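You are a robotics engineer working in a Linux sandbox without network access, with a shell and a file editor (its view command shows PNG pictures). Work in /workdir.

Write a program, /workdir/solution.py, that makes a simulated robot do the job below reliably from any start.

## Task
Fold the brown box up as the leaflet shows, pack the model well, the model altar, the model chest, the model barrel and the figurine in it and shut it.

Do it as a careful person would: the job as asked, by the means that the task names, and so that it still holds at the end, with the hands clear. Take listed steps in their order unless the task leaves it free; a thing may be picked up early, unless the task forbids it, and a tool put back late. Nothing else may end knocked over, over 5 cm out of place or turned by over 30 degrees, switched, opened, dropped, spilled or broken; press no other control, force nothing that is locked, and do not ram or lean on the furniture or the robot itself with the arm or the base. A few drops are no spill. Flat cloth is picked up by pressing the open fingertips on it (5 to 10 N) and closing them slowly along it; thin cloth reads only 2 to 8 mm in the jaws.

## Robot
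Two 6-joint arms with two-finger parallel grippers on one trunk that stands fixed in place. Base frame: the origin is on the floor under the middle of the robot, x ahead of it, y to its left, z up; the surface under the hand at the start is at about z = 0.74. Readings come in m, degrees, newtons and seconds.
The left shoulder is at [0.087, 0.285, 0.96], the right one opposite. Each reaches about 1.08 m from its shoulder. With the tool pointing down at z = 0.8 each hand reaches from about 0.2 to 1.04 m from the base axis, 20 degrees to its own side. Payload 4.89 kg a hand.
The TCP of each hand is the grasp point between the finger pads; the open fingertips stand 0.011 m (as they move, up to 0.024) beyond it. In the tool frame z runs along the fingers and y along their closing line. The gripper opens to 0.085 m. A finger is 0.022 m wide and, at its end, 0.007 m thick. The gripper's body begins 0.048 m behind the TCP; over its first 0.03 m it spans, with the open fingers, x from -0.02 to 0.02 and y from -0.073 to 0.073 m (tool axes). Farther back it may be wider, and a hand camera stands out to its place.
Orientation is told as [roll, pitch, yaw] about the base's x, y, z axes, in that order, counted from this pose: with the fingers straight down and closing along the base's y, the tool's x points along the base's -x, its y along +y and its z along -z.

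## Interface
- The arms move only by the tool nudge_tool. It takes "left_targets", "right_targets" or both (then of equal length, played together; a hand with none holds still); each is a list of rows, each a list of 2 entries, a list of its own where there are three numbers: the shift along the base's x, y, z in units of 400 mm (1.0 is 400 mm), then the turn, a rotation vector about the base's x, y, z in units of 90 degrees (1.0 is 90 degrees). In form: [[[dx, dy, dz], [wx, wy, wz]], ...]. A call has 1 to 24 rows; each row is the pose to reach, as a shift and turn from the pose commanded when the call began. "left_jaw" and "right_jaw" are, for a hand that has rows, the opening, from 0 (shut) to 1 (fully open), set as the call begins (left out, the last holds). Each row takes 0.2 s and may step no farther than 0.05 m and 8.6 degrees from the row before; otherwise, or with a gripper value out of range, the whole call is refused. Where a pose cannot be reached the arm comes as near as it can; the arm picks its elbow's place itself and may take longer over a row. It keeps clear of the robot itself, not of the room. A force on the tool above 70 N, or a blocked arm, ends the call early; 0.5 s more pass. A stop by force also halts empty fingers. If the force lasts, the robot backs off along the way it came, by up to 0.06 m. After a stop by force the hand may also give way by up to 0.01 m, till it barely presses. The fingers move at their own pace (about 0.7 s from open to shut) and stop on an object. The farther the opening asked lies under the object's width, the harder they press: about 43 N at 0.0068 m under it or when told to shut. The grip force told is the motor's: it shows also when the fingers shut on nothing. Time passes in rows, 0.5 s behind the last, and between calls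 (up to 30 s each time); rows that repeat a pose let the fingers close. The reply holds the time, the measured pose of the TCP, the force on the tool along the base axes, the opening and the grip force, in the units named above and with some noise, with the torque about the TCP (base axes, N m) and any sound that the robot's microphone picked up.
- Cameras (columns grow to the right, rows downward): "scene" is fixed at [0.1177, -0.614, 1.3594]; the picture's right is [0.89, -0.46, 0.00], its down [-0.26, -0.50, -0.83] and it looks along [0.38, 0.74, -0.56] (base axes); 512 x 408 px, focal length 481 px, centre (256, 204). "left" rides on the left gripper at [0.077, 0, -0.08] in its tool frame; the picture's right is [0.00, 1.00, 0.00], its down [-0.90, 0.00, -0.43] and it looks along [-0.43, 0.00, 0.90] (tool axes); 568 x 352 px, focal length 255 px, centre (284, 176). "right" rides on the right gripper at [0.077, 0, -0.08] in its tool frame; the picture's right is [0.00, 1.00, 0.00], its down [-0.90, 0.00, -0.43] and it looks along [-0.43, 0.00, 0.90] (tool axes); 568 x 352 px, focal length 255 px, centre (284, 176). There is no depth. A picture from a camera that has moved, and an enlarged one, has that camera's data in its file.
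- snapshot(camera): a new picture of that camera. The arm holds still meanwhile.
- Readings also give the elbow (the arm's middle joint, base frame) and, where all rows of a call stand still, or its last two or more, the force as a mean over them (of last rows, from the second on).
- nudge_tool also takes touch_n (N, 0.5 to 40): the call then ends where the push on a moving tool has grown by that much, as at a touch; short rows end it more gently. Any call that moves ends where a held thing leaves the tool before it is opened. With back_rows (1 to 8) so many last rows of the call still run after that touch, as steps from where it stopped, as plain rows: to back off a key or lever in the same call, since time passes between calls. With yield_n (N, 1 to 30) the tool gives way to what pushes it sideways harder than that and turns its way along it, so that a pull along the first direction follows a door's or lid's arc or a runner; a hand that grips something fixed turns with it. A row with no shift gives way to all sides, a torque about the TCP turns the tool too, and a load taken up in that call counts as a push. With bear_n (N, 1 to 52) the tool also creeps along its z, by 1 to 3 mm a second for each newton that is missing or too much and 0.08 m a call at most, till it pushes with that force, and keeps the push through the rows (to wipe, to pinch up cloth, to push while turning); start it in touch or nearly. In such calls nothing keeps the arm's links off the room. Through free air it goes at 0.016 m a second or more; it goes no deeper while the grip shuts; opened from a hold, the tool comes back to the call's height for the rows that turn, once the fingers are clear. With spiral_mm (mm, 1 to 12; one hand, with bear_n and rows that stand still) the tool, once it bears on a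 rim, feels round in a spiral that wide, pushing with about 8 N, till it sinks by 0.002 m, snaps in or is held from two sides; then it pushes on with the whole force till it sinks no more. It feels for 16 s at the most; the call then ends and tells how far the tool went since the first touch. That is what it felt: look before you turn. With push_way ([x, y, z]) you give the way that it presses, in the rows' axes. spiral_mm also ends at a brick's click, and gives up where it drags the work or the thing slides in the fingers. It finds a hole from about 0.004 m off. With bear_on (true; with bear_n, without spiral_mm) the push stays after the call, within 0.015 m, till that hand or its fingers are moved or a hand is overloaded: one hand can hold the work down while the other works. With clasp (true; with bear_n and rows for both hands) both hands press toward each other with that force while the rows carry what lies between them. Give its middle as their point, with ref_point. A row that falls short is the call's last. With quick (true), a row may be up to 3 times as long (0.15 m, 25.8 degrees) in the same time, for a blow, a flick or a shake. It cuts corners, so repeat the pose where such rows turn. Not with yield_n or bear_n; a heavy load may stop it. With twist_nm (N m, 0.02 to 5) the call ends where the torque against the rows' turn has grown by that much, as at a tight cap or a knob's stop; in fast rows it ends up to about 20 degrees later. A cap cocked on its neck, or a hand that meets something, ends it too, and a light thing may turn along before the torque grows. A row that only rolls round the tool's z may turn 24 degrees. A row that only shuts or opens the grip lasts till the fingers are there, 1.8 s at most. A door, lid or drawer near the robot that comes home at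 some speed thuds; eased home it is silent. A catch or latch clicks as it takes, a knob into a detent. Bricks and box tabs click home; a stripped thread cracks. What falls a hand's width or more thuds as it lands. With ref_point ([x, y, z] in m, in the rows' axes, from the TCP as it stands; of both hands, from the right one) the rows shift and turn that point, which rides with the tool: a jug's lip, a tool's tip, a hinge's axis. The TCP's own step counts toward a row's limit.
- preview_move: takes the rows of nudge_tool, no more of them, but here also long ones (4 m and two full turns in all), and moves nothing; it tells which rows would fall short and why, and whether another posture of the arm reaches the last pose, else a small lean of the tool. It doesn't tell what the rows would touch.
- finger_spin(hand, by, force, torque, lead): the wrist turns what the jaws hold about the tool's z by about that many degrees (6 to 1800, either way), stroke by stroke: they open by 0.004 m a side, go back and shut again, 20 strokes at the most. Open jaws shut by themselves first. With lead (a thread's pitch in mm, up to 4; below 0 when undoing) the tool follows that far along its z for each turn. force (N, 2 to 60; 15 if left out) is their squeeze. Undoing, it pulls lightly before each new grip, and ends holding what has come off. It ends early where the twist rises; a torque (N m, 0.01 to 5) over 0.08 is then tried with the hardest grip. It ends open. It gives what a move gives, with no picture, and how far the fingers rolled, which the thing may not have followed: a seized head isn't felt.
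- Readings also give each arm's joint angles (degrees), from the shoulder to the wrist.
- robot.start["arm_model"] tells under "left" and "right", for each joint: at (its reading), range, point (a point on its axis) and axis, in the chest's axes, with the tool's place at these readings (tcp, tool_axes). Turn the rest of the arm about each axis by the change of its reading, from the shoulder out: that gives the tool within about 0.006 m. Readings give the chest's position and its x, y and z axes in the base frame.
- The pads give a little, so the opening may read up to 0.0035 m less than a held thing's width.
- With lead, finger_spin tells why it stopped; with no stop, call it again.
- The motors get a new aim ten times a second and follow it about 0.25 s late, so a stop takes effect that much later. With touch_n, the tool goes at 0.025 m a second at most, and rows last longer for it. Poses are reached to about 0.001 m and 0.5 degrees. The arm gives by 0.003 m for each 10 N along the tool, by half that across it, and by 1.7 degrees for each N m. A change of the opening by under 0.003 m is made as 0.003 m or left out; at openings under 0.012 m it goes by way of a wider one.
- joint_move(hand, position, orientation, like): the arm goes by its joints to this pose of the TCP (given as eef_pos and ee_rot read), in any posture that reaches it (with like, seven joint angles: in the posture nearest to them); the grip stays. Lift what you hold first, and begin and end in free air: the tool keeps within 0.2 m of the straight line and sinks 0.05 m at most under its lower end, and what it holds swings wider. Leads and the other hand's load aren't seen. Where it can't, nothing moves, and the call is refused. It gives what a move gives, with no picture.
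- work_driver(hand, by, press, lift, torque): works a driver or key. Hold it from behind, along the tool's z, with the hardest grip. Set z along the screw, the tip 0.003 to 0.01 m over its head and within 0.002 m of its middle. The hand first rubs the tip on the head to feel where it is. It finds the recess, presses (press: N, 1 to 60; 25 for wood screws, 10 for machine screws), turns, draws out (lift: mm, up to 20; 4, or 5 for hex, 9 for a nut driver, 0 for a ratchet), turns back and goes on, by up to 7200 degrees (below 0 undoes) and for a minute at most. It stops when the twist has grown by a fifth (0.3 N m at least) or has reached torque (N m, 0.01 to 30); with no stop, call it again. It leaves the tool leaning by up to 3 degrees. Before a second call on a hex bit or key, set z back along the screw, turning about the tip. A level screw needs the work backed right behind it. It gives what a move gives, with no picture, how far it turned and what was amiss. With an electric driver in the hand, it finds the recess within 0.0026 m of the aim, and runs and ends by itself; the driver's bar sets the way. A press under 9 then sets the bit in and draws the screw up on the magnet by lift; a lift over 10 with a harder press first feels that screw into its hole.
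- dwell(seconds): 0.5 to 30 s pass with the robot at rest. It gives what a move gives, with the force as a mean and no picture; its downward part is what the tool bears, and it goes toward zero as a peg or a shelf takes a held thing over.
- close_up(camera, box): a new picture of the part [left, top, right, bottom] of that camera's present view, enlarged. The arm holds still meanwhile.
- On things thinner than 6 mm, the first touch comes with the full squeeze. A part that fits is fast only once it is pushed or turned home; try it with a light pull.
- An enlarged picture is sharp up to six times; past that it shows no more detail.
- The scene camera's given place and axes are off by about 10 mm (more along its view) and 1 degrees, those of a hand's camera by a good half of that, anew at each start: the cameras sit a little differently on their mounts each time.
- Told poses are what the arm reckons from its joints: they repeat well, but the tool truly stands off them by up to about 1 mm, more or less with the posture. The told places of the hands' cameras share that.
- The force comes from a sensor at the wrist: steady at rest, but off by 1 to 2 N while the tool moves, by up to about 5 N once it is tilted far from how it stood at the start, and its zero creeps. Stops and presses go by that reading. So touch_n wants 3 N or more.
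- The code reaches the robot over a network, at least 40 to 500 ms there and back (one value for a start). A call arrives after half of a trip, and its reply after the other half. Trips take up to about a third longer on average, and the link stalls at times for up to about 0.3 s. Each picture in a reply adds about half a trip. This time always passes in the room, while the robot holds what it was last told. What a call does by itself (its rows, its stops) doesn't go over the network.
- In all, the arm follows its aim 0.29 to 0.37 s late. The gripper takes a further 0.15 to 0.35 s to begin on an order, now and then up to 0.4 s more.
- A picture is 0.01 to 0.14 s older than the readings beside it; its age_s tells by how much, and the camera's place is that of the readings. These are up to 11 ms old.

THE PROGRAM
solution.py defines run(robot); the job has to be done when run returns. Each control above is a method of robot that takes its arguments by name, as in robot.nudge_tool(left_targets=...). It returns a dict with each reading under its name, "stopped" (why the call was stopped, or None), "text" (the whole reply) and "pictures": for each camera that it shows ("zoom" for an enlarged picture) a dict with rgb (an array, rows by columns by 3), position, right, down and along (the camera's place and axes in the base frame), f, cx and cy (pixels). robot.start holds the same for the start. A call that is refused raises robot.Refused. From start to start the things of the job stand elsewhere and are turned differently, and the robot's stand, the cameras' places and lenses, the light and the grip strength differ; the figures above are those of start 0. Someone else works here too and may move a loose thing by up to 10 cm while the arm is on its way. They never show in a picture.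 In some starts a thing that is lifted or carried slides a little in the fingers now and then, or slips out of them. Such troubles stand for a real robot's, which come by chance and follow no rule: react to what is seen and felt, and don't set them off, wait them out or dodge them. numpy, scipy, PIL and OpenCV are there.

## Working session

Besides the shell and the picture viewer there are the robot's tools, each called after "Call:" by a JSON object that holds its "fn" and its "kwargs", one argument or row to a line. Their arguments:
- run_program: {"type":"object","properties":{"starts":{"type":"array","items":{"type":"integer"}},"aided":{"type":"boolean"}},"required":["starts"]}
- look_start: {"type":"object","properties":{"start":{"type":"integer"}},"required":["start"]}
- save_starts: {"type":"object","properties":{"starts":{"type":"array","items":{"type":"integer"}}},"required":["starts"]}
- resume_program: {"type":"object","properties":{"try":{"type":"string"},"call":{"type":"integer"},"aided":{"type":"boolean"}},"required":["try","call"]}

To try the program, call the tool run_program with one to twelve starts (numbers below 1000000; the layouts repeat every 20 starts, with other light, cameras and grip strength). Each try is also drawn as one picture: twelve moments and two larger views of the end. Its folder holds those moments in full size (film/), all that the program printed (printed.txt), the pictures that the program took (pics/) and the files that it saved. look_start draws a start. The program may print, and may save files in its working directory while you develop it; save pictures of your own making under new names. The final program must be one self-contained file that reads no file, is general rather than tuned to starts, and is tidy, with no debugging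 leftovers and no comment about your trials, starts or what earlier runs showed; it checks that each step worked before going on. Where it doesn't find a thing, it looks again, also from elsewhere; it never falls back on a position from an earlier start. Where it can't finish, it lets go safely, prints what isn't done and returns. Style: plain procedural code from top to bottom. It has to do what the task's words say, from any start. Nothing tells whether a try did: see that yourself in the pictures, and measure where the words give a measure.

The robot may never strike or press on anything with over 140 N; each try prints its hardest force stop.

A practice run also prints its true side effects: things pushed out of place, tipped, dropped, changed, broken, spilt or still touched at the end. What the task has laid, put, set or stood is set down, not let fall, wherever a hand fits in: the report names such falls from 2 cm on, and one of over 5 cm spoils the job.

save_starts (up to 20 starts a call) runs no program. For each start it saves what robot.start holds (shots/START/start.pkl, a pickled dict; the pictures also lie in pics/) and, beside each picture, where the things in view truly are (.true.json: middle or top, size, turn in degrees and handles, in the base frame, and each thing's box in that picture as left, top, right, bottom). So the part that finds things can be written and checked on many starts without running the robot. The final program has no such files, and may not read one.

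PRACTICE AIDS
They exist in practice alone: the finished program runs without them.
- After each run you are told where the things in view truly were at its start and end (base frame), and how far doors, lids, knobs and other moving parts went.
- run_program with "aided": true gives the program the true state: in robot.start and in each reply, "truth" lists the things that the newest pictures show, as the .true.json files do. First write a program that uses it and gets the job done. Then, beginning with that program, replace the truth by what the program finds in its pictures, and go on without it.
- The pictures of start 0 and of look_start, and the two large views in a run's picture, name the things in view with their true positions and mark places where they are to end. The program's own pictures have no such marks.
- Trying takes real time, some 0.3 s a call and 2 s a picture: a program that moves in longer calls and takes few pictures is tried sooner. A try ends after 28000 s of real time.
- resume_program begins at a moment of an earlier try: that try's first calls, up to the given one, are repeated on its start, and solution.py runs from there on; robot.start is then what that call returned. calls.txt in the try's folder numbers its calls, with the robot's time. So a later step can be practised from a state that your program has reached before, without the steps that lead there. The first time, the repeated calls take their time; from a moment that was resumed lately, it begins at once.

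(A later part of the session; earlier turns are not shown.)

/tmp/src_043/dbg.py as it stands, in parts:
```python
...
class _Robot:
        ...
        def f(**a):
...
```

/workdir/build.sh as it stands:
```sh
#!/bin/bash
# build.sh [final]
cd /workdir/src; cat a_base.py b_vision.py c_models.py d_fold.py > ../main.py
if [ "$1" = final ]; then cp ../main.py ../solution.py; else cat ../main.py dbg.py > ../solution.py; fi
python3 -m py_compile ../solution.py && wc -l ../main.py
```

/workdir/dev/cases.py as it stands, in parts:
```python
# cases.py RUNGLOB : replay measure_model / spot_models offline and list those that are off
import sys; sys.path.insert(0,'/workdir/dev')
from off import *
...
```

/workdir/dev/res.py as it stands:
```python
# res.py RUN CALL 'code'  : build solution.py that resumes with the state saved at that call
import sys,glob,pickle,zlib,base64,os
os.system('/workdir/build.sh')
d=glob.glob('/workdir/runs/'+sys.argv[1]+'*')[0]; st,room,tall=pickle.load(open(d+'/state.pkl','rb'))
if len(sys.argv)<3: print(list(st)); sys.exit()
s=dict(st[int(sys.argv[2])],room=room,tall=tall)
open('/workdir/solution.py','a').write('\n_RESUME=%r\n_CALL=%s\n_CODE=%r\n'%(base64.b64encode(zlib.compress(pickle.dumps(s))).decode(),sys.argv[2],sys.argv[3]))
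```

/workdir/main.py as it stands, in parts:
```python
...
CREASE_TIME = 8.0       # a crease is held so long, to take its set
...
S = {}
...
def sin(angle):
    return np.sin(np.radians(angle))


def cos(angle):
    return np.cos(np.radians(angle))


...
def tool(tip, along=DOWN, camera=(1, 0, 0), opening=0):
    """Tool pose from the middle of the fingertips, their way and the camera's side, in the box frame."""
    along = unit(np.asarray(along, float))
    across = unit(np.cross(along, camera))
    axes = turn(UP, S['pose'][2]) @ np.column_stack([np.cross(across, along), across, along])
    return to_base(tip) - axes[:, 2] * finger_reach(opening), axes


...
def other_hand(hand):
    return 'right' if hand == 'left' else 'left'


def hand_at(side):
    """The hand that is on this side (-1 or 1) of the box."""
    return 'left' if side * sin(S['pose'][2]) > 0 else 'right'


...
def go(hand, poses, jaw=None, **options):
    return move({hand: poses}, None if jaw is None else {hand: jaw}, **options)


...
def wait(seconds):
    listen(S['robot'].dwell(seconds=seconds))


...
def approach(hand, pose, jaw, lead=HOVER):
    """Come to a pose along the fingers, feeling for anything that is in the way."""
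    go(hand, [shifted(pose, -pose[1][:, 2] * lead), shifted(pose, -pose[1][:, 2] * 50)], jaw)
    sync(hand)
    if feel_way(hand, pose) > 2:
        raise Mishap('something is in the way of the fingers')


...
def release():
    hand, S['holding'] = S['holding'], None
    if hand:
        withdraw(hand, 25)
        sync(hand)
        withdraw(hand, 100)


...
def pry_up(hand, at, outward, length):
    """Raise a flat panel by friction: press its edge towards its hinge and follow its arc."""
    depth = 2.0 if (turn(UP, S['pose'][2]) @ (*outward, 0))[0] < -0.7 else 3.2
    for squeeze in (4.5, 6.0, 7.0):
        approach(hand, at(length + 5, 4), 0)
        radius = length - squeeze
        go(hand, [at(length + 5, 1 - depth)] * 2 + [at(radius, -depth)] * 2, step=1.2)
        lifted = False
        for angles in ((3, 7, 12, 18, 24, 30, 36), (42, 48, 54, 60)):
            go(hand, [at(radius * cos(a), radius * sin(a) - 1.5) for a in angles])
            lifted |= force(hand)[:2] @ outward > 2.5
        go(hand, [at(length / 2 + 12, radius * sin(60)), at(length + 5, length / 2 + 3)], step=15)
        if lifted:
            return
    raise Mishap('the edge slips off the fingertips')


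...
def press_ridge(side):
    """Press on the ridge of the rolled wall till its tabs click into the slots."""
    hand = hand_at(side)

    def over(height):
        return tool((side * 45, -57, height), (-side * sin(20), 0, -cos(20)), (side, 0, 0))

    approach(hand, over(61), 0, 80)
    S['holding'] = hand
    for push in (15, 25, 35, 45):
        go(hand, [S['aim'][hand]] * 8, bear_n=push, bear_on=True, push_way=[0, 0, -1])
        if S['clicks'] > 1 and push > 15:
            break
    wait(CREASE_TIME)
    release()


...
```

Call:
{"fn": "resume_program", "kwargs": {
  "try": "045_start15",
  "call": 426,
  "aided": true
}}

```text
start 15: the program ran to its end; ended at 2904 s after 588 calls; force stops 0; side effects: none; picture: runs/047_start15/film.png
truly, at the start (base frame, m): brown box middle [0.607, -0.003, 0.741], turned -113.0 degrees; model well middle [0.632, -0.248, 0.749], turned -12.0 degrees; brown box inside top [0.608, -0.004, 0.742], turned -113.0 degrees; model altar middle [0.768, 0.135, 0.75], turned 102.0 degrees; model chest middle [0.494, -0.245, 0.751], turned 53.0 degrees; model barrel middle [0.63, 0.175, 0.752], turned 55.0 degrees; figurine middle [0.694, 0.178, 0.753], turned 172.0 degrees; crypt wall tile middle [0.565, -0.335, 0.771], turned -87.0 degrees; crypt corner tile middle [0.65, -0.335, 0.777], turned -86.0 degrees; model plank door middle [0.565, -0.425, 0.769], turned -90.0 degrees; brown box left side middle [0.645, 0.09, 0.741], turned to -0.0 degrees (shut 90.0, open 0.0); crypt corner tile middle [0.735, -0.335, 0.777], turned -84.0 degrees; brown box left front ear middle [0.565, 0.123, 0.741], turned to -0.0 degrees (shut 90.0, open 0.0); door holder middle [0.565, -0.425, 0.751], turned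 -90.0 degrees; brown box left back ear middle [0.723, 0.057, 0.741], turned to 0.0 degrees (shut 90.0, open 0.0); brown box right back ear middle [0.646, -0.128, 0.741], turned to 0.0 degrees (shut 90.0, open 0.0)
truly, at the end (base frame, m): brown box middle [0.463, 0.003, 0.741], turned -81.0 degrees; model well middle [0.632, -0.248, 0.749], turned -12.0 degrees; brown box inside top [0.465, 0.003, 0.742], turned -81.0 degrees; model altar middle [0.768, 0.135, 0.75], turned 102.0 degrees; model chest middle [0.494, -0.245, 0.751], turned 53.0 degrees; model barrel middle [0.63, 0.175, 0.752], turned 55.0 degrees; figurine middle [0.694, 0.178, 0.753], turned 172.0 degrees; brown box left back ear middle [0.514, 0.062, 0.766], turned to 85.8 degrees (shut 90.0, open 0.0); brown box back wall middle [0.547, 0.017, 0.741], turned to 0.0 degrees (shut 90.0, open 0.0); brown box left lid wing middle [0.617, 0.102, 0.759], turned to 88.4 degrees (shut 90.0, open 0.0); brown box left side middle [0.451, 0.078, 0.766], turned to 89.0 degrees (shut 90.0, open 0.0); brown box right back ear middle [0.53, -0.037, 0.766], turned to 86.1 degrees (shut 90.0, open 0.0); brown box lid middle [0.626, 0.03, 0.741], turned to 0.0 degrees (shut 90.0, open 0.0); brown box lid flap middle [0.701, 0.042, 0.741], turned to 0.1 degrees (shut 90.0, open 0.0); brown box wall top middle [0.406, -0.007, 0.79], turned to 84.5 degrees (shut 90.0, open 0.0); brown box right lid wing middle [0.641, -0.042, 0.759], turned to 87.5 degrees (shut 90.0, open 0.0)
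truly, parts that move: brown box left side turns from 90 (shut) to 0 (open) degrees: -0 at the start, -0 to 89.1 on the way, 89 at the end; brown box left front ear turns from 90 (shut) to 0 (open) degrees: -0 at the start, -0 to -0 on the way, -0 at the end; brown box left back ear turns from 90 (shut) to 0 (open) degrees: 0 at the start, 0 to 86.9 on the way, 85.8 at the end; brown box right back ear turns from 90 (shut) to 0 (open) degrees: 0 at the start, 0 to 87.2 on the way, 86.1 at the end; brown box left lid wing turns from 90 (shut) to 0 (open) degrees: 89.7 at the start, 88.4 to 89.7 on the way, 88.4 at the end; brown box right lid wing turns from 90 (shut) to 0 (open) degrees: 88.7 at the start, 87.5 to 88.7 on the way, 87.5 at the end; brown box right side turns from 90 (shut) to 0 (open) degrees: 89.1 at the start, 89 to 89.1 on the way, 89 at the end; brown box back wall turns from 90 (shut) to 0 (open) degrees: -0 at the start, -0.2 to -0 on the way, 0 at the end
cur !!(0.1)10/3>0 !!(0.1)5/6>0 (0.2)12/2>11 (0.1)12/1>11 (0.2)10/2>10 (0.3)9/2>9 (0.2)10/2>8
sq3 (0.2)8/3>7 (0.3)9/2>9 (0.2)8/3>8 (0.2)9/2>9 (0.3)7/3>8 (0.1)6/2>6 (0.3)4/3>6
slow (0.2)10/2>9 (0.3)12/1>11 (0.1)12/2>10 (0.2)12/2>11 (0.2)12/3>10 (0.2)8/1>8 (0.1)10/2>8
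d2 (0.2)10/0>10 (0.2)12/0>12 !!(0.1)4/4>0 (0.2)11/0>11 (0.1)11/1>10 (0.2)9/0>8 (0.1)8/1>9
in3 (0.1)12/2>12 (0.2)12/1>11 (0.3)12/1>10 !!(0.1)12/1>0 (0.2)12/2>10 (0.2)9/3>8 (0.2)9/2>9
out3 !!(0.1)4/5>0 !!(0.3)5/6>1 !!(0.3)3/6>1 !!(0.1)5/5>0 !!(0.2)3/5>0 !!(0.1)4/6>0 !!(0.1)4/6>1
```

```bash
cd /workdir && cat > /tmp/e.py <<'EOF'
import sys; sys.path.insert(0,'/workdir/dev'); from ed import *
rep("""    for squeeze in (4.5, 6.0, 7.0):
""","""    # The fingers' backs ride over an edge under a lighter squeeze than their flanks do.
    for squeeze in (4.5, 6.0, 3.3, 7.0) if outward[0] else (3.7, 5.0, 2.7, 4.2):
""")
EOF
python3 /tmp/e.py && ./build.sh && grep -E 'press_ridge|LOCATE|roll_inner' runs/044_start10/log.txt | sed -n '/roll_inner/,$p' | grep -v 'approach\|withdraw\|rise<' | sed -e 's/LOCATE.*fw:/LOC fw:/' -e 's/<fold_front//' -e 's/<roll_inner_wall//' | grep -v 'roll_inner_wall [lr](.*o[123][0-9]' | cut -c1-140 | head -64
```

```text
1424 ../main.py
  222 t466 release l(-27.4 23.9 17.6) F(1 -0 -0) o0.0
  223 t468 release l(-43.3 57.9 111.2) F(1 -0 -0) o0.0
  226 t476 press_ridge l(-45.0 -56.0 55.3) F(-1 -1 16) o0.0 iw:106 wt:71
  227 t479 press_ridge l(-45.1 -55.9 55.2) F(-2 -3 25) o0.0
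  228 t481 press_ridge l(-45.0 -55.9 55.1) F(-3 -6 37) o0.0
  229 t484 press_ridge l(-45.0 -55.8 54.9) F(-4 -8 44) o0.0
  230 t492 press_ridge l(-45.1 -55.8 55.0) F(-2 -5 45) o0.0 r(42.8 -58.5 7.8) F(-0 1 0) o9.7
  231 t493 release<press_ridge l(-54.3 -57.2 58.3) F(1 -0 -1) o0.0
  232 t494 release<press_ridge l(-88.2 -57.5 152.5) F(1 -0 -0) o0.0 iw:109 wt:68
  233 t497 set_jaw r(42.9 -58.1 16.1) F(-0 -0 0) o69.9 fw:57 iw:73 rfe:88 wt:40
LOC fw:53 wt:32 iw:81 true [545. -67.] -90.0
LOC fw:53/52 wt:32 iw:81/73 true [545. -67.] -90.0
  255 t534 roll_inner_wall r(42.6 -57.5 8.2) F(-1 2 -1) o9.7 iw:119 wt:60
  256 t535 release l(-26.4 22.6 18.4) F(0 -0 -1) o0.0
  257 t536 release l(-42.6 57.0 111.5) F(1 -1 -0) o0.0
  260 t545 press_ridge l(-45.3 -55.3 55.4) F(-1 -1 14) o0.0 iw:107 wt:71
  261 t547 press_ridge l(-45.2 -55.3 55.3) F(-2 -3 23) o0.0
  262 t550 press_ridge l(-45.3 -55.3 55.1) F(-3 -5 35) o0.0
  263 t552 press_ridge l(-45.3 -55.3 54.9) F(-3 -8 45) o0.0
  264 t561 press_ridge l(-45.3 -55.2 54.9) F(-3 -8 44) o0.0 r(42.8 -57.5 8.4) F(-0 2 -2) o9.7
  265 t562 release<press_ridge l(-54.1 -56.8 58.8) F(1 0 -1) o0.0
  266 t563 release<press_ridge l(-89.0 -56.0 153.1) F(1 -0 -1) o0.0 wt:68
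  267 t565 set_jaw r(42.8 -57.4 16.2) F(-0 -0 0) o70.5 fw:56 iw:73 wt:39
LOC fw:54 wt:30 iw:83 true [542. -64.] -90.0
LOC fw:54/52 wt:30 iw:83/73 true [543. -65.] -90.0
  289 t603 roll_inner_wall r(42.7 -57.9 8.4) F(-1 2 -2) o9.1 iw:118
  290 t604 release l(-26.8 23.6 17.9) F(1 -0 -1) o0.0
  291 t605 release l(-44.3 58.0 111.1) F(1 -0 -0) o0.0
  294 t614 press_ridge l(-44.6 -56.1 55.4) F(-0 -1 15) o0.0 iw:107 wt:71
  295 t616 press_ridge l(-44.7 -55.9 55.3) F(-1 -2 26) o0.0
  296 t619 press_ridge l(-44.7 -55.7 55.2) F(-2 -5 36) o0.0
  297 t621 press_ridge l(-44.3 -55.7 55.0) F(-3 -7 45) o0.0
  298 t630 press_ridge l(-44.3 -55.6 55.0) F(-3 -7 45) o0.0 r(42.8 -58.1 8.6) F(1 2 -0) o9.1
  299 t631 release<press_ridge l(-53.2 -56.7 58.9) F(1 0 0) o0.0
  300 t632 release<press_ridge l(-87.9 -57.4 153.2) F(0 -0 -0) o0.0 wt:68
  301 t634 set_jaw r(42.8 -57.8 16.5) F(-0 -0 1) o70.9 fw:57 iw:73 wt:40
LOC fw:53 wt:35 iw:78 true [539. -63.] -90.0
LOC fw:53/52 wt:35 iw:78/73 true [539. -63.] -90.0
  323 t671 roll_inner_wall r(43.0 -58.0 7.9) F(-1 2 -1) o9.7 iw:119 wt:61
  324 t672 release l(-26.5 22.7 18.7) F(0 -0 -1) o0.0
  325 t673 release l(-43.6 56.7 111.8) F(0 -0 -0) o0.0
  328 t682 press_ridge l(-44.8 -55.9 55.4) F(-1 -1 15) o0.0 iw:107 wt:71
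  329 t684 press_ridge l(-44.8 -55.7 55.3) F(-2 -3 24) o0.0
  330 t686 press_ridge l(-44.8 -55.6 55.1) F(-2 -5 33) o0.0
  331 t689 press_ridge l(-45.0 -55.5 54.6) F(-4 -7 45) o0.0
  332 t697 press_ridge l(-44.9 -55.5 54.6) F(-3 -7 45) o0.0 r(43.0 -58.3 8.1) F(-0 1 -1) o9.1
  333 t698 release<press_ridge l(-53.6 -57.2 58.7) F(1 0 -1) o0.0
  334 t700 release<press_ridge l(-88.1 -57.6 152.9) F(1 0 -1) o0.0 wt:68
  335 t702 set_jaw r(42.9 -58.0 15.7) F(-1 -0 0) o70.5 fw:57 iw:73 wt:40
LOC fw:53 wt:34 iw:80 true [536. -61.] -89.0
LOC fw:53/52 wt:34 iw:80/73 true [536. -61.] -89.0
  356 t736 roll_inner_wall r(43.2 -57.9 7.9) F(-1 3 -1) o9.1 iw:118
  357 t737 release l(-26.7 23.6 18.4) F(1 -0 -0) o0.0
  358 t738 release l(-43.7 57.7 111.7) F(1 -0 -0) o0.0
  361 t747 press_ridge l(-45.2 -55.9 55.4) F(-1 -0 15) o0.0 iw:107 wt:71
  362 t750 press_ridge l(-45.1 -55.8 55.3) F(-2 -2 24) o0.0
  363 t752 press_ridge l(-45.1 -55.8 55.1) F(-2 -4 33) o0.0
  364 t754 press_ridge l(-45.1 -55.7 55.0) F(-3 -7 45) o0.0
  365 t763 press_ridge l(-45.1 -55.7 55.0) F(-3 -7 45) o0.0 r(43.1 -58.5 8.1) F(0 2 0) o9.1
  366 t764 release<press_ridge l(-54.2 -57.1 59.8) F(1 0 -0) o0.0
  367 t765 release<press_ridge l(-87.9 -57.1 154.2) F(1 -1 -1) o0.0 wt:68
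  368 t768 set_jaw r(43.0 -58.3 15.5) F(-1 -0 0) o69.9 fw:57 iw:73 wt:39
LOC fw:53 wt:32 iw:81 true [533. -58.] -89.0
LOC fw:53/52 wt:32 iw:81/73 true [533. -58.] -89.0
```

```bash
cd /workdir && cat > dev/lock.py <<'EOF'
import sys,glob,re
for d in sorted(glob.glob('/workdir/runs/'+sys.argv[1]+'_*')):
    L=open(d+'/log.txt').read().split('\n'); A={}; out=[]; last=None; cur=None
    for l in L:
        if not l.startswith('  '): continue
        for k,v in re.findall(r' (fw|wt|iw):(-?\d+)',l): A[k]=int(v)
        if ' roll_inner_wall<' in l: last=(re.search(r'([lr])\(([^)]*)\) F\(([^)]*)\) o([\d.]+)',l).groups(),dict(A),'click' in l); cur=None
        if ' press_ridge<' in l and cur is None:
            (h,p,f,o),a,c=last; p=p.split(); f=f.split(); m=re.search(r'[lr]\(([^)]*)\)',l).group(1).split()
            cur=['%s %s o%s %d/%d/%d y%s'%(p[1],f[1],o[:3],a['fw'],a['wt'],a['iw'],m[1]),'P' if c else '']; out.append(cur)
        if ' press_ridge<' in l and 'click' in l: cur[1]+='C'
    print(d.split('/')[-1][:3]+'_'+d.split('start')[-1],h,' | '.join(a+' '+b for a,b in out))
EOF
python3 dev/lock.py '04[3-5]'; sed -n '/^  21[0-9] /p;/^  22[01] /p' runs/044_start10/log.txt | cut -c1-130;  sed -n '/^  21[0-9] /p;/^  22[0-9] /p' runs/044_start11/log.txt | grep -E 'roll|press' | cut -c1-160
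```

```text
043_1 l -58.1 2 o9.6 90/53/124 y-57.3  | -59.4 -3 o7.6 88/58/119 y-57.1 C
043_12 r -57.9 4 o10. 90/53/124 y-57.5  | -58.2 2 o9.4 90/61/116 y-57.9  | -58.3 1 o9.7 88/61/114 y-57.5  | -58.6 2 o8.3 88/60/117 y-57.8 C
043_19 r -57.2 5 o9.2 89/54/126 y-56.4  | -57.5 5 o9.2 90/60/119 y-55.7 C
043_2 l -58.4 4 o8.5 90/55/125 y-57.7 C
043_6 r -57.0 4 o10. 90/52/124 y-56.1 C
043_7 l -56.8 4 o10. 90/53/124 y-55.6 C
044_10 r -57.2 4 o10. 90/52/125 y-56.0  | -57.5 2 o9.7 89/60/119 y-55.3  | -57.9 2 o9.1 89/61/118 y-56.1  | -58.0 2 o9.7 89/61/119 y-55.9  | -57.9 3 o9.1 89/61/118 y-55.9  | -58.0 2 o10. 89/59/119 y-55.8  | -58.2 2 o10. 89/60/118 y-57.6 C
044_11 l -57.6 4 o10. 90/54/125 y-56.0 C
044_14 l -57.8 3 o9.2 90/54/124 y-56.5  | -58.5 2 o9.5 90/60/119 y-56.2  | -58.1 1 o10. 90/60/118 y-55.6 C
044_15 r -57.8 4 o9.7 90/54/124 y-55.7  | -57.8 4 o10. 89/60/119 y-56.5  | -58.2 2 o10. 90/60/119 y-55.5 C
044_9 r -57.8 3 o9.6 90/54/124 y-56.1  | -57.5 2 o8.8 89/59/120 y-55.6 C
045_13 l -58.0 4 o9.5 90/53/126 y-55.8  | -57.8 2 o9.5 89/61/118 y-56.1  | -58.4 1 o8.8 89/59/119 y-55.5 C
045_15 r -57.5 4 o9.7 90/53/124 y-55.6  | -57.9 2 o10. 89/61/119 y-56.1  | -57.7 3 o9.1 89/61/119 y-56.4  | -58.0 4 o9.1 89/60/120 y-55.6 C
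045_16 r -58.2 1 o9.1 91/52/124 y-55.9 C
045_17 l -58.6 -3 o10. 91/52/124 y-55.8 C
045_4 r -57.8 5 o10. 90/54/124 y-55.2  | -57.4 3 o10. 90/60/117 y-54.5 C
  210 t449 roll_inner_wall<fold_front r(43.6 -110.9 47.8) F(-1 -2 1) o31.9 iw:66
  211 t451 roll_inner_wall<fold_front r(43.9 -86.1 53.2) F(-2 -2 1) o31.9 fw:60 iw:74
  212 t453 roll_inner_wall<fold_front r(43.7 -72.3 52.7) F(0 -2 1) o31.9 fw:72 iw:78
  213 t454 roll_inner_wall<fold_front r(43.8 -57.9 47.2) F(-0 -2 2) o31.9 fw:85 iw:85
  214 t455 roll_inner_wall<fold_front r(43.8 -48.7 41.4) F(0 -2 2) o31.9 fw:90 iw:93 rfe:90 wt:9
  215 t457 roll_inner_wall<fold_front r(43.4 -46.9 32.3) F(-1 -0 2) o31.9 iw:113
  216 t459 roll_inner_wall<fold_front r(43.5 -45.6 25.0) F(0 0 3) o32.5 iw:122 wt:12
  217 t460 roll_inner_wall<fold_front r(43.3 -50.0 19.8) F(-0 2 4) o22.8 wt:28
  218 t461 roll_inner_wall<fold_front r(43.4 -54.1 16.4) F(-1 3 2) o14.4 iw:125 rs:87 wt:42
  219 t463 roll_inner_wall<fold_front r(43.6 -55.3 8.1) F(-1 3 1) o12.7 ls:88 wt:48 >>stopped in row 3 (right hand): the held thin
  220 t464 roll_inner_wall<fold_front r(43.4 -55.4 8.0) F(1 3 1) o12.7
  221 t465 roll_inner_wall<fold_front r(43.3 -57.2 7.4) F(0 4 -1) o10.1 wt:52
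  210 t462 roll_inner_wall<fold_front l(-42.3 -111.1 47.2) F(1 -1 1) o32.0 iw:63
  211 t464 roll_inner_wall<fold_front l(-42.4 -86.4 53.4) F(1 -2 1) o32.0 fw:57 iw:70
  212 t465 roll_inner_wall<fold_front l(-42.8 -72.9 53.4) F(1 -1 1) o32.0 fw:67 iw:72
  213 t466 roll_inner_wall<fold_front l(-42.7 -57.9 47.5) F(2 -2 2) o32.0 fw:78 iw:82 wt:14
  214 t468 roll_inner_wall<fold_front l(-42.4 -48.5 42.1) F(0 -1 3) o32.0 fw:87 iw:86
  215 t470 roll_inner_wall<fold_front l(-42.6 -46.8 33.3) F(-0 -0 2) o32.0 fw:90 iw:105 lfe:90 wt:18
  216 t471 roll_inner_wall<fold_front l(-43.0 -46.3 25.1) F(-0 1 2) o32.5 iw:117
  217 t472 roll_inner_wall<fold_front l(-42.3 -48.8 20.6) F(-2 7 4) o22.4 iw:120 wt:32
  218 t475 roll_inner_wall<fold_front l(-42.8 -54.3 16.0) F(1 3 -1) o14.0 iw:125 ls:88 rs:88 wt:45 >>stopped in row 3 (left hand): the held thing left the tool;
  219 t476 roll_inner_wall<fold_front l(-42.9 -55.0 15.9) F(2 4 -1) o14.0
  220 t478 roll_inner_wall<fold_front l(-43.3 -55.7 8.7) F(-0 2 2) o14.0 wt:50
  221 t479 roll_inner_wall<fold_front l(-43.2 -57.6 7.9) F(-1 4 0) o10.9 wt:54
  222 t481 release<roll_inner_wall r(26.1 24.3 18.4) F(0 -0 0) o0.0
  223 t482 release<roll_inner_wall r(42.2 58.9 111.6) F(-0 -0 0) o0.0 iw:122
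  224 t486 approach<press_ridge r(61.7 -56.4 107.6) F(0 -0 1) o0.0
  226 t491 press_ridge<roll_inner_wall r(45.3 -56.0 55.2) F(2 -0 14) o0.0 iw:110 wt:69
  227 t493 press_ridge<roll_inner_wall r(45.2 -55.6 54.1) F(1 1 25) o0.0 iw:96 wt:84 >>heard: click, click
  228 t502 press_ridge<roll_inner_wall l(-43.1 -58.8 7.6) F(-0 0 0) o8.3 r(45.1 -55.7 54.0) F(1 0 25) o0.0
  229 t503 release<press_ridge r(51.6 -58.2 62.4) F(-0 -0 1) o0.0 >>stopped in row 1 (left hand): the held thing left the tool; the commanded pose is now the me
```

```bash
cd /workdir && cat > /tmp/e.py <<'EOF'
import sys; sys.path.insert(0,'/workdir/dev'); from ed import *
rep("""    for push in (15, 25, 35, 45):
        go(hand, [S['aim'][hand]] * 8, bear_n=push, bear_on=True, push_way=[0, 0, -1])
        if S['clicks'] > 1 and push > 15:
            break
""","""    for push, pinch in ((15, 0), (25, 9), (25, 0), (35, 9), (35, 0), (45, 9)):
        go(hand, [S['aim'][hand]] * 8, bear_n=push, bear_on=True, push_way=[0, 0, -1])
        if S['clicks'] > 1 and push > 15:
            break
        go(other_hand(hand), [S['aim'][other_hand(hand)]] * 8, pinch)
""")
EOF
python3 /tmp/e.py && python3 dev/res.py 044_start10 && python3 dev/res.py 044_start10 238 "fold_front()"
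```

```text
1425 ../main.py
[32, 35, 55, 75, 84, 95, 162, 182, 203, 237, 271, 305, 339, 372, 406, 440, 449, 460, 480, 500, 520, 539, 548, 660, 686]
1425 ../main.pyTraceback (most recent call last):
  File "/workdir/dev/res.py", line 6, in <module>
    s=dict(st[int(sys.argv[2])],room=room,tall=tall)
           ~~^^^^^^^^^^^^^^^^^^
KeyError: 238
```

```bash
cd /workdir && python3 dev/res.py 044_start10 203 "fold_front()"
```

```text
1425 ../main.py
```

Call:
{"fn": "resume_program", "kwargs": {
  "try": "044_start10",
  "call": 203,
  "aided": true
}}

```text
start 10: the program ran to its end; ended at 504 s after 35 calls; force stops 0; side effects: none; picture: runs/048_start10/film.png
truly, at the start (base frame, m): brown box middle [0.48, -0.096, 0.741], turned -115.0 degrees; model well middle [0.502, -0.302, 0.749], turned -145.0 degrees; brown box inside top [0.481, -0.097, 0.742], turned -115.0 degrees; model altar middle [0.648, 0.119, 0.75], turned 12.0 degrees; model chest middle [0.626, -0.336, 0.751], turned 25.0 degrees; model barrel middle [0.48, 0.1, 0.752], turned 59.0 degrees; figurine middle [0.416, 0.115, 0.753], turned -14.0 degrees; crypt corner tile middle [0.6, -0.435, 0.777], turned -86.0 degrees; crypt corner tile middle [0.685, -0.435, 0.777], turned -84.0 degrees; crypt wall tile middle [0.515, -0.435, 0.771], turned -87.0 degrees; crypt wall tile middle [0.685, -0.525, 0.771], turned -95.0 degrees; model plank door middle [0.515, -0.525, 0.769], turned -90.0 degrees; model tomb middle [0.6, -0.525, 0.749], turned -82.0 degrees; brown box right lid wing middle [0.593, -0.25, 0.741], turned to 0.0 degrees (shut 90.0, open 0.0); door holder middle [0.515, -0.525, 0.751], turned -90.0 degrees; brown box left side middle [0.523, -0.005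, 0.741], turned to -0.0 degrees (shut 90.0, open 0.0)
truly, at the end (base frame, m): brown box middle [0.546, -0.065, 0.741], turned -89.0 degrees; model well middle [0.502, -0.302, 0.749], turned -145.0 degrees; brown box inside top [0.548, -0.065, 0.743], turned -89.0 degrees; model altar middle [0.648, 0.119, 0.75], turned 12.0 degrees; model chest middle [0.626, -0.336, 0.751], turned 25.0 degrees; model barrel middle [0.48, 0.1, 0.752], turned 59.0 degrees; figurine middle [0.416, 0.115, 0.753], turned -14.0 degrees; brown box left back ear middle [0.604, -0.014, 0.766], turned to 87.3 degrees (shut 90.0, open 0.0); brown box right back ear middle [0.606, -0.114, 0.766], turned to 87.9 degrees (shut 90.0, open 0.0); brown box left side middle [0.545, 0.011, 0.766], turned to 89.6 degrees (shut 90.0, open 0.0); brown box right side middle [0.548, -0.141, 0.766], turned to 89.6 degrees (shut 90.0, open 0.0); brown box left lid wing middle [0.713, 0.029, 0.741], turned to 0.2 degrees (shut 90.0, open 0.0); brown box right lid wing middle [0.717, -0.152, 0.741], turned to 0.0 degrees (shut 90.0, open 0.0); brown box back wall middle [0.631, -0.063, 0.741], turned to -0.1 degrees (shut 90.0, open 0.0); brown box wall top middle [0.488, -0.066, 0.79], turned to 92.4 degrees (shut 90.0, open 0.0); brown box lid middle [0.712, -0.062, 0.741], turned to 0.1 degrees (shut 90.0, open 0.0)
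truly, parts that move: brown box right lid wing turns from 90 (shut) to 0 (open) degrees: 0 at the start, 0 to 0 on the way, 0 at the end; brown box left side turns from 90 (shut) to 0 (open) degrees: -0 at the start, -0 to 143.7 on the way, 89.6 at the end; brown box right front ear turns from 90 (shut) to 0 (open) degrees: -0 at the start, -14.3 to 147.9 on the way, 89.6 at the end; brown box right side turns from 90 (shut) to 0 (open) degrees: -0 at the start, -0 to 142.8 on the way, 89.6 at the end; brown box front wall turns from 90 (shut) to 0 (open) degrees: -0 at the start, -0.2 to 90.7 on the way, 89.4 at the end; brown box wall top turns from 90 (shut) to 0 (open) degrees: -0 at the start, -0 to 93.8 on the way, 92.4 at the end; brown box right back ear turns from 90 (shut) to 0 (open) degrees: 0 at the start, -14.3 to 148.6 on the way, 87.9 at the end; brown box inner wall turns from 90 (shut) to 0 (open) degrees: -0 at the start, -0 to 124.8 on the way, 86.8 at the end
```

```bash
cd /workdir && d=$(ls -d runs/* | tail -1); echo $d; grep -E 'press_ridge|LOCATE|roll_inner' $d/log.txt | sed -n '/roll_inner/,$p' | grep -v 'approach\|withdraw\|rise<' | sed -e 's/LOCATE.*fw:/LOC fw:/' -e 's/<fold_front//' -e 's/<roll_inner_wall//' | grep -v 'roll_inner_wall [lr](.*o[123][0-9]' | cut -c1-140 | head -40
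```

```text
runs/048_start10
  222 t466 release l(-26.9 23.3 18.7) F(1 -0 -0) o0.0
  223 t468 release l(-43.1 57.9 111.5) F(0 -0 -1) o0.0 ls:88
  226 t477 press_ridge l(-45.4 -55.4 54.3) F(1 1 11) o0.0 iw:104 wt:75
  227 t480 press_ridge r(43.0 -58.5 7.8) F(-0 -1 0) o8.0
  228 t482 press_ridge l(-45.1 -54.4 53.5) F(0 -1 26) o0.0
  229 t484 press_ridge r(43.0 -58.7 7.9) F(-0 0 0) o9.7 iw:90 wt:91 >>heard: click, click
  230 t487 press_ridge l(-45.1 -54.5 51.7) F(-0 1 24) o0.0
  231 t495 press_ridge l(-45.1 -54.6 51.5) F(-0 1 23) o0.0 r(43.0 -58.7 7.9) F(-0 0 0) o9.7 iw:87 wt:94
  232 t496 release<press_ridge l(-53.9 -57.3 63.6) F(0 -1 -1) o0.0
  233 t498 release<press_ridge l(-88.1 -56.6 157.9) F(0 -1 -0) o0.0
  234 t501 set_jaw r(43.3 -58.5 15.8) F(-0 0 0) o69.9
LOC fw:90 wt:75/92 iw:92 true [546. -65.] -89.0
```

```bash
cd /workdir && cat > /tmp/e.py <<'EOF'
import sys; sys.path.insert(0,'/workdir/dev'); from ed import *
fn('press_ridge','''
def press_ridge(side):
    """Press on the ridge of the rolled wall while the other hand nips its tabs over the slots and lets them drop."""
    hand, other = hand_at(side), hand_at(-side)
    approach(hand, tool((side * 45, -57, 61), (-side * sin(20), 0, -cos(20)), (side, 0, 0)), 0, 80)
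    S['holding'] = hand
    for push in (22, 30, 40):
        go(hand, [S['aim'][hand]] * 10, bear_n=push, bear_on=True, push_way=[0, 0, -1])
        for pinch in (0, 12):
            go(other, [S['aim'][other]] * 8, pinch)
        if S['clicks'] > 1:
            break
    wait(CREASE_TIME)
    release()
''')
EOF
python3 /tmp/e.py && ./build.sh
```

```text
1422 ../main.py
```

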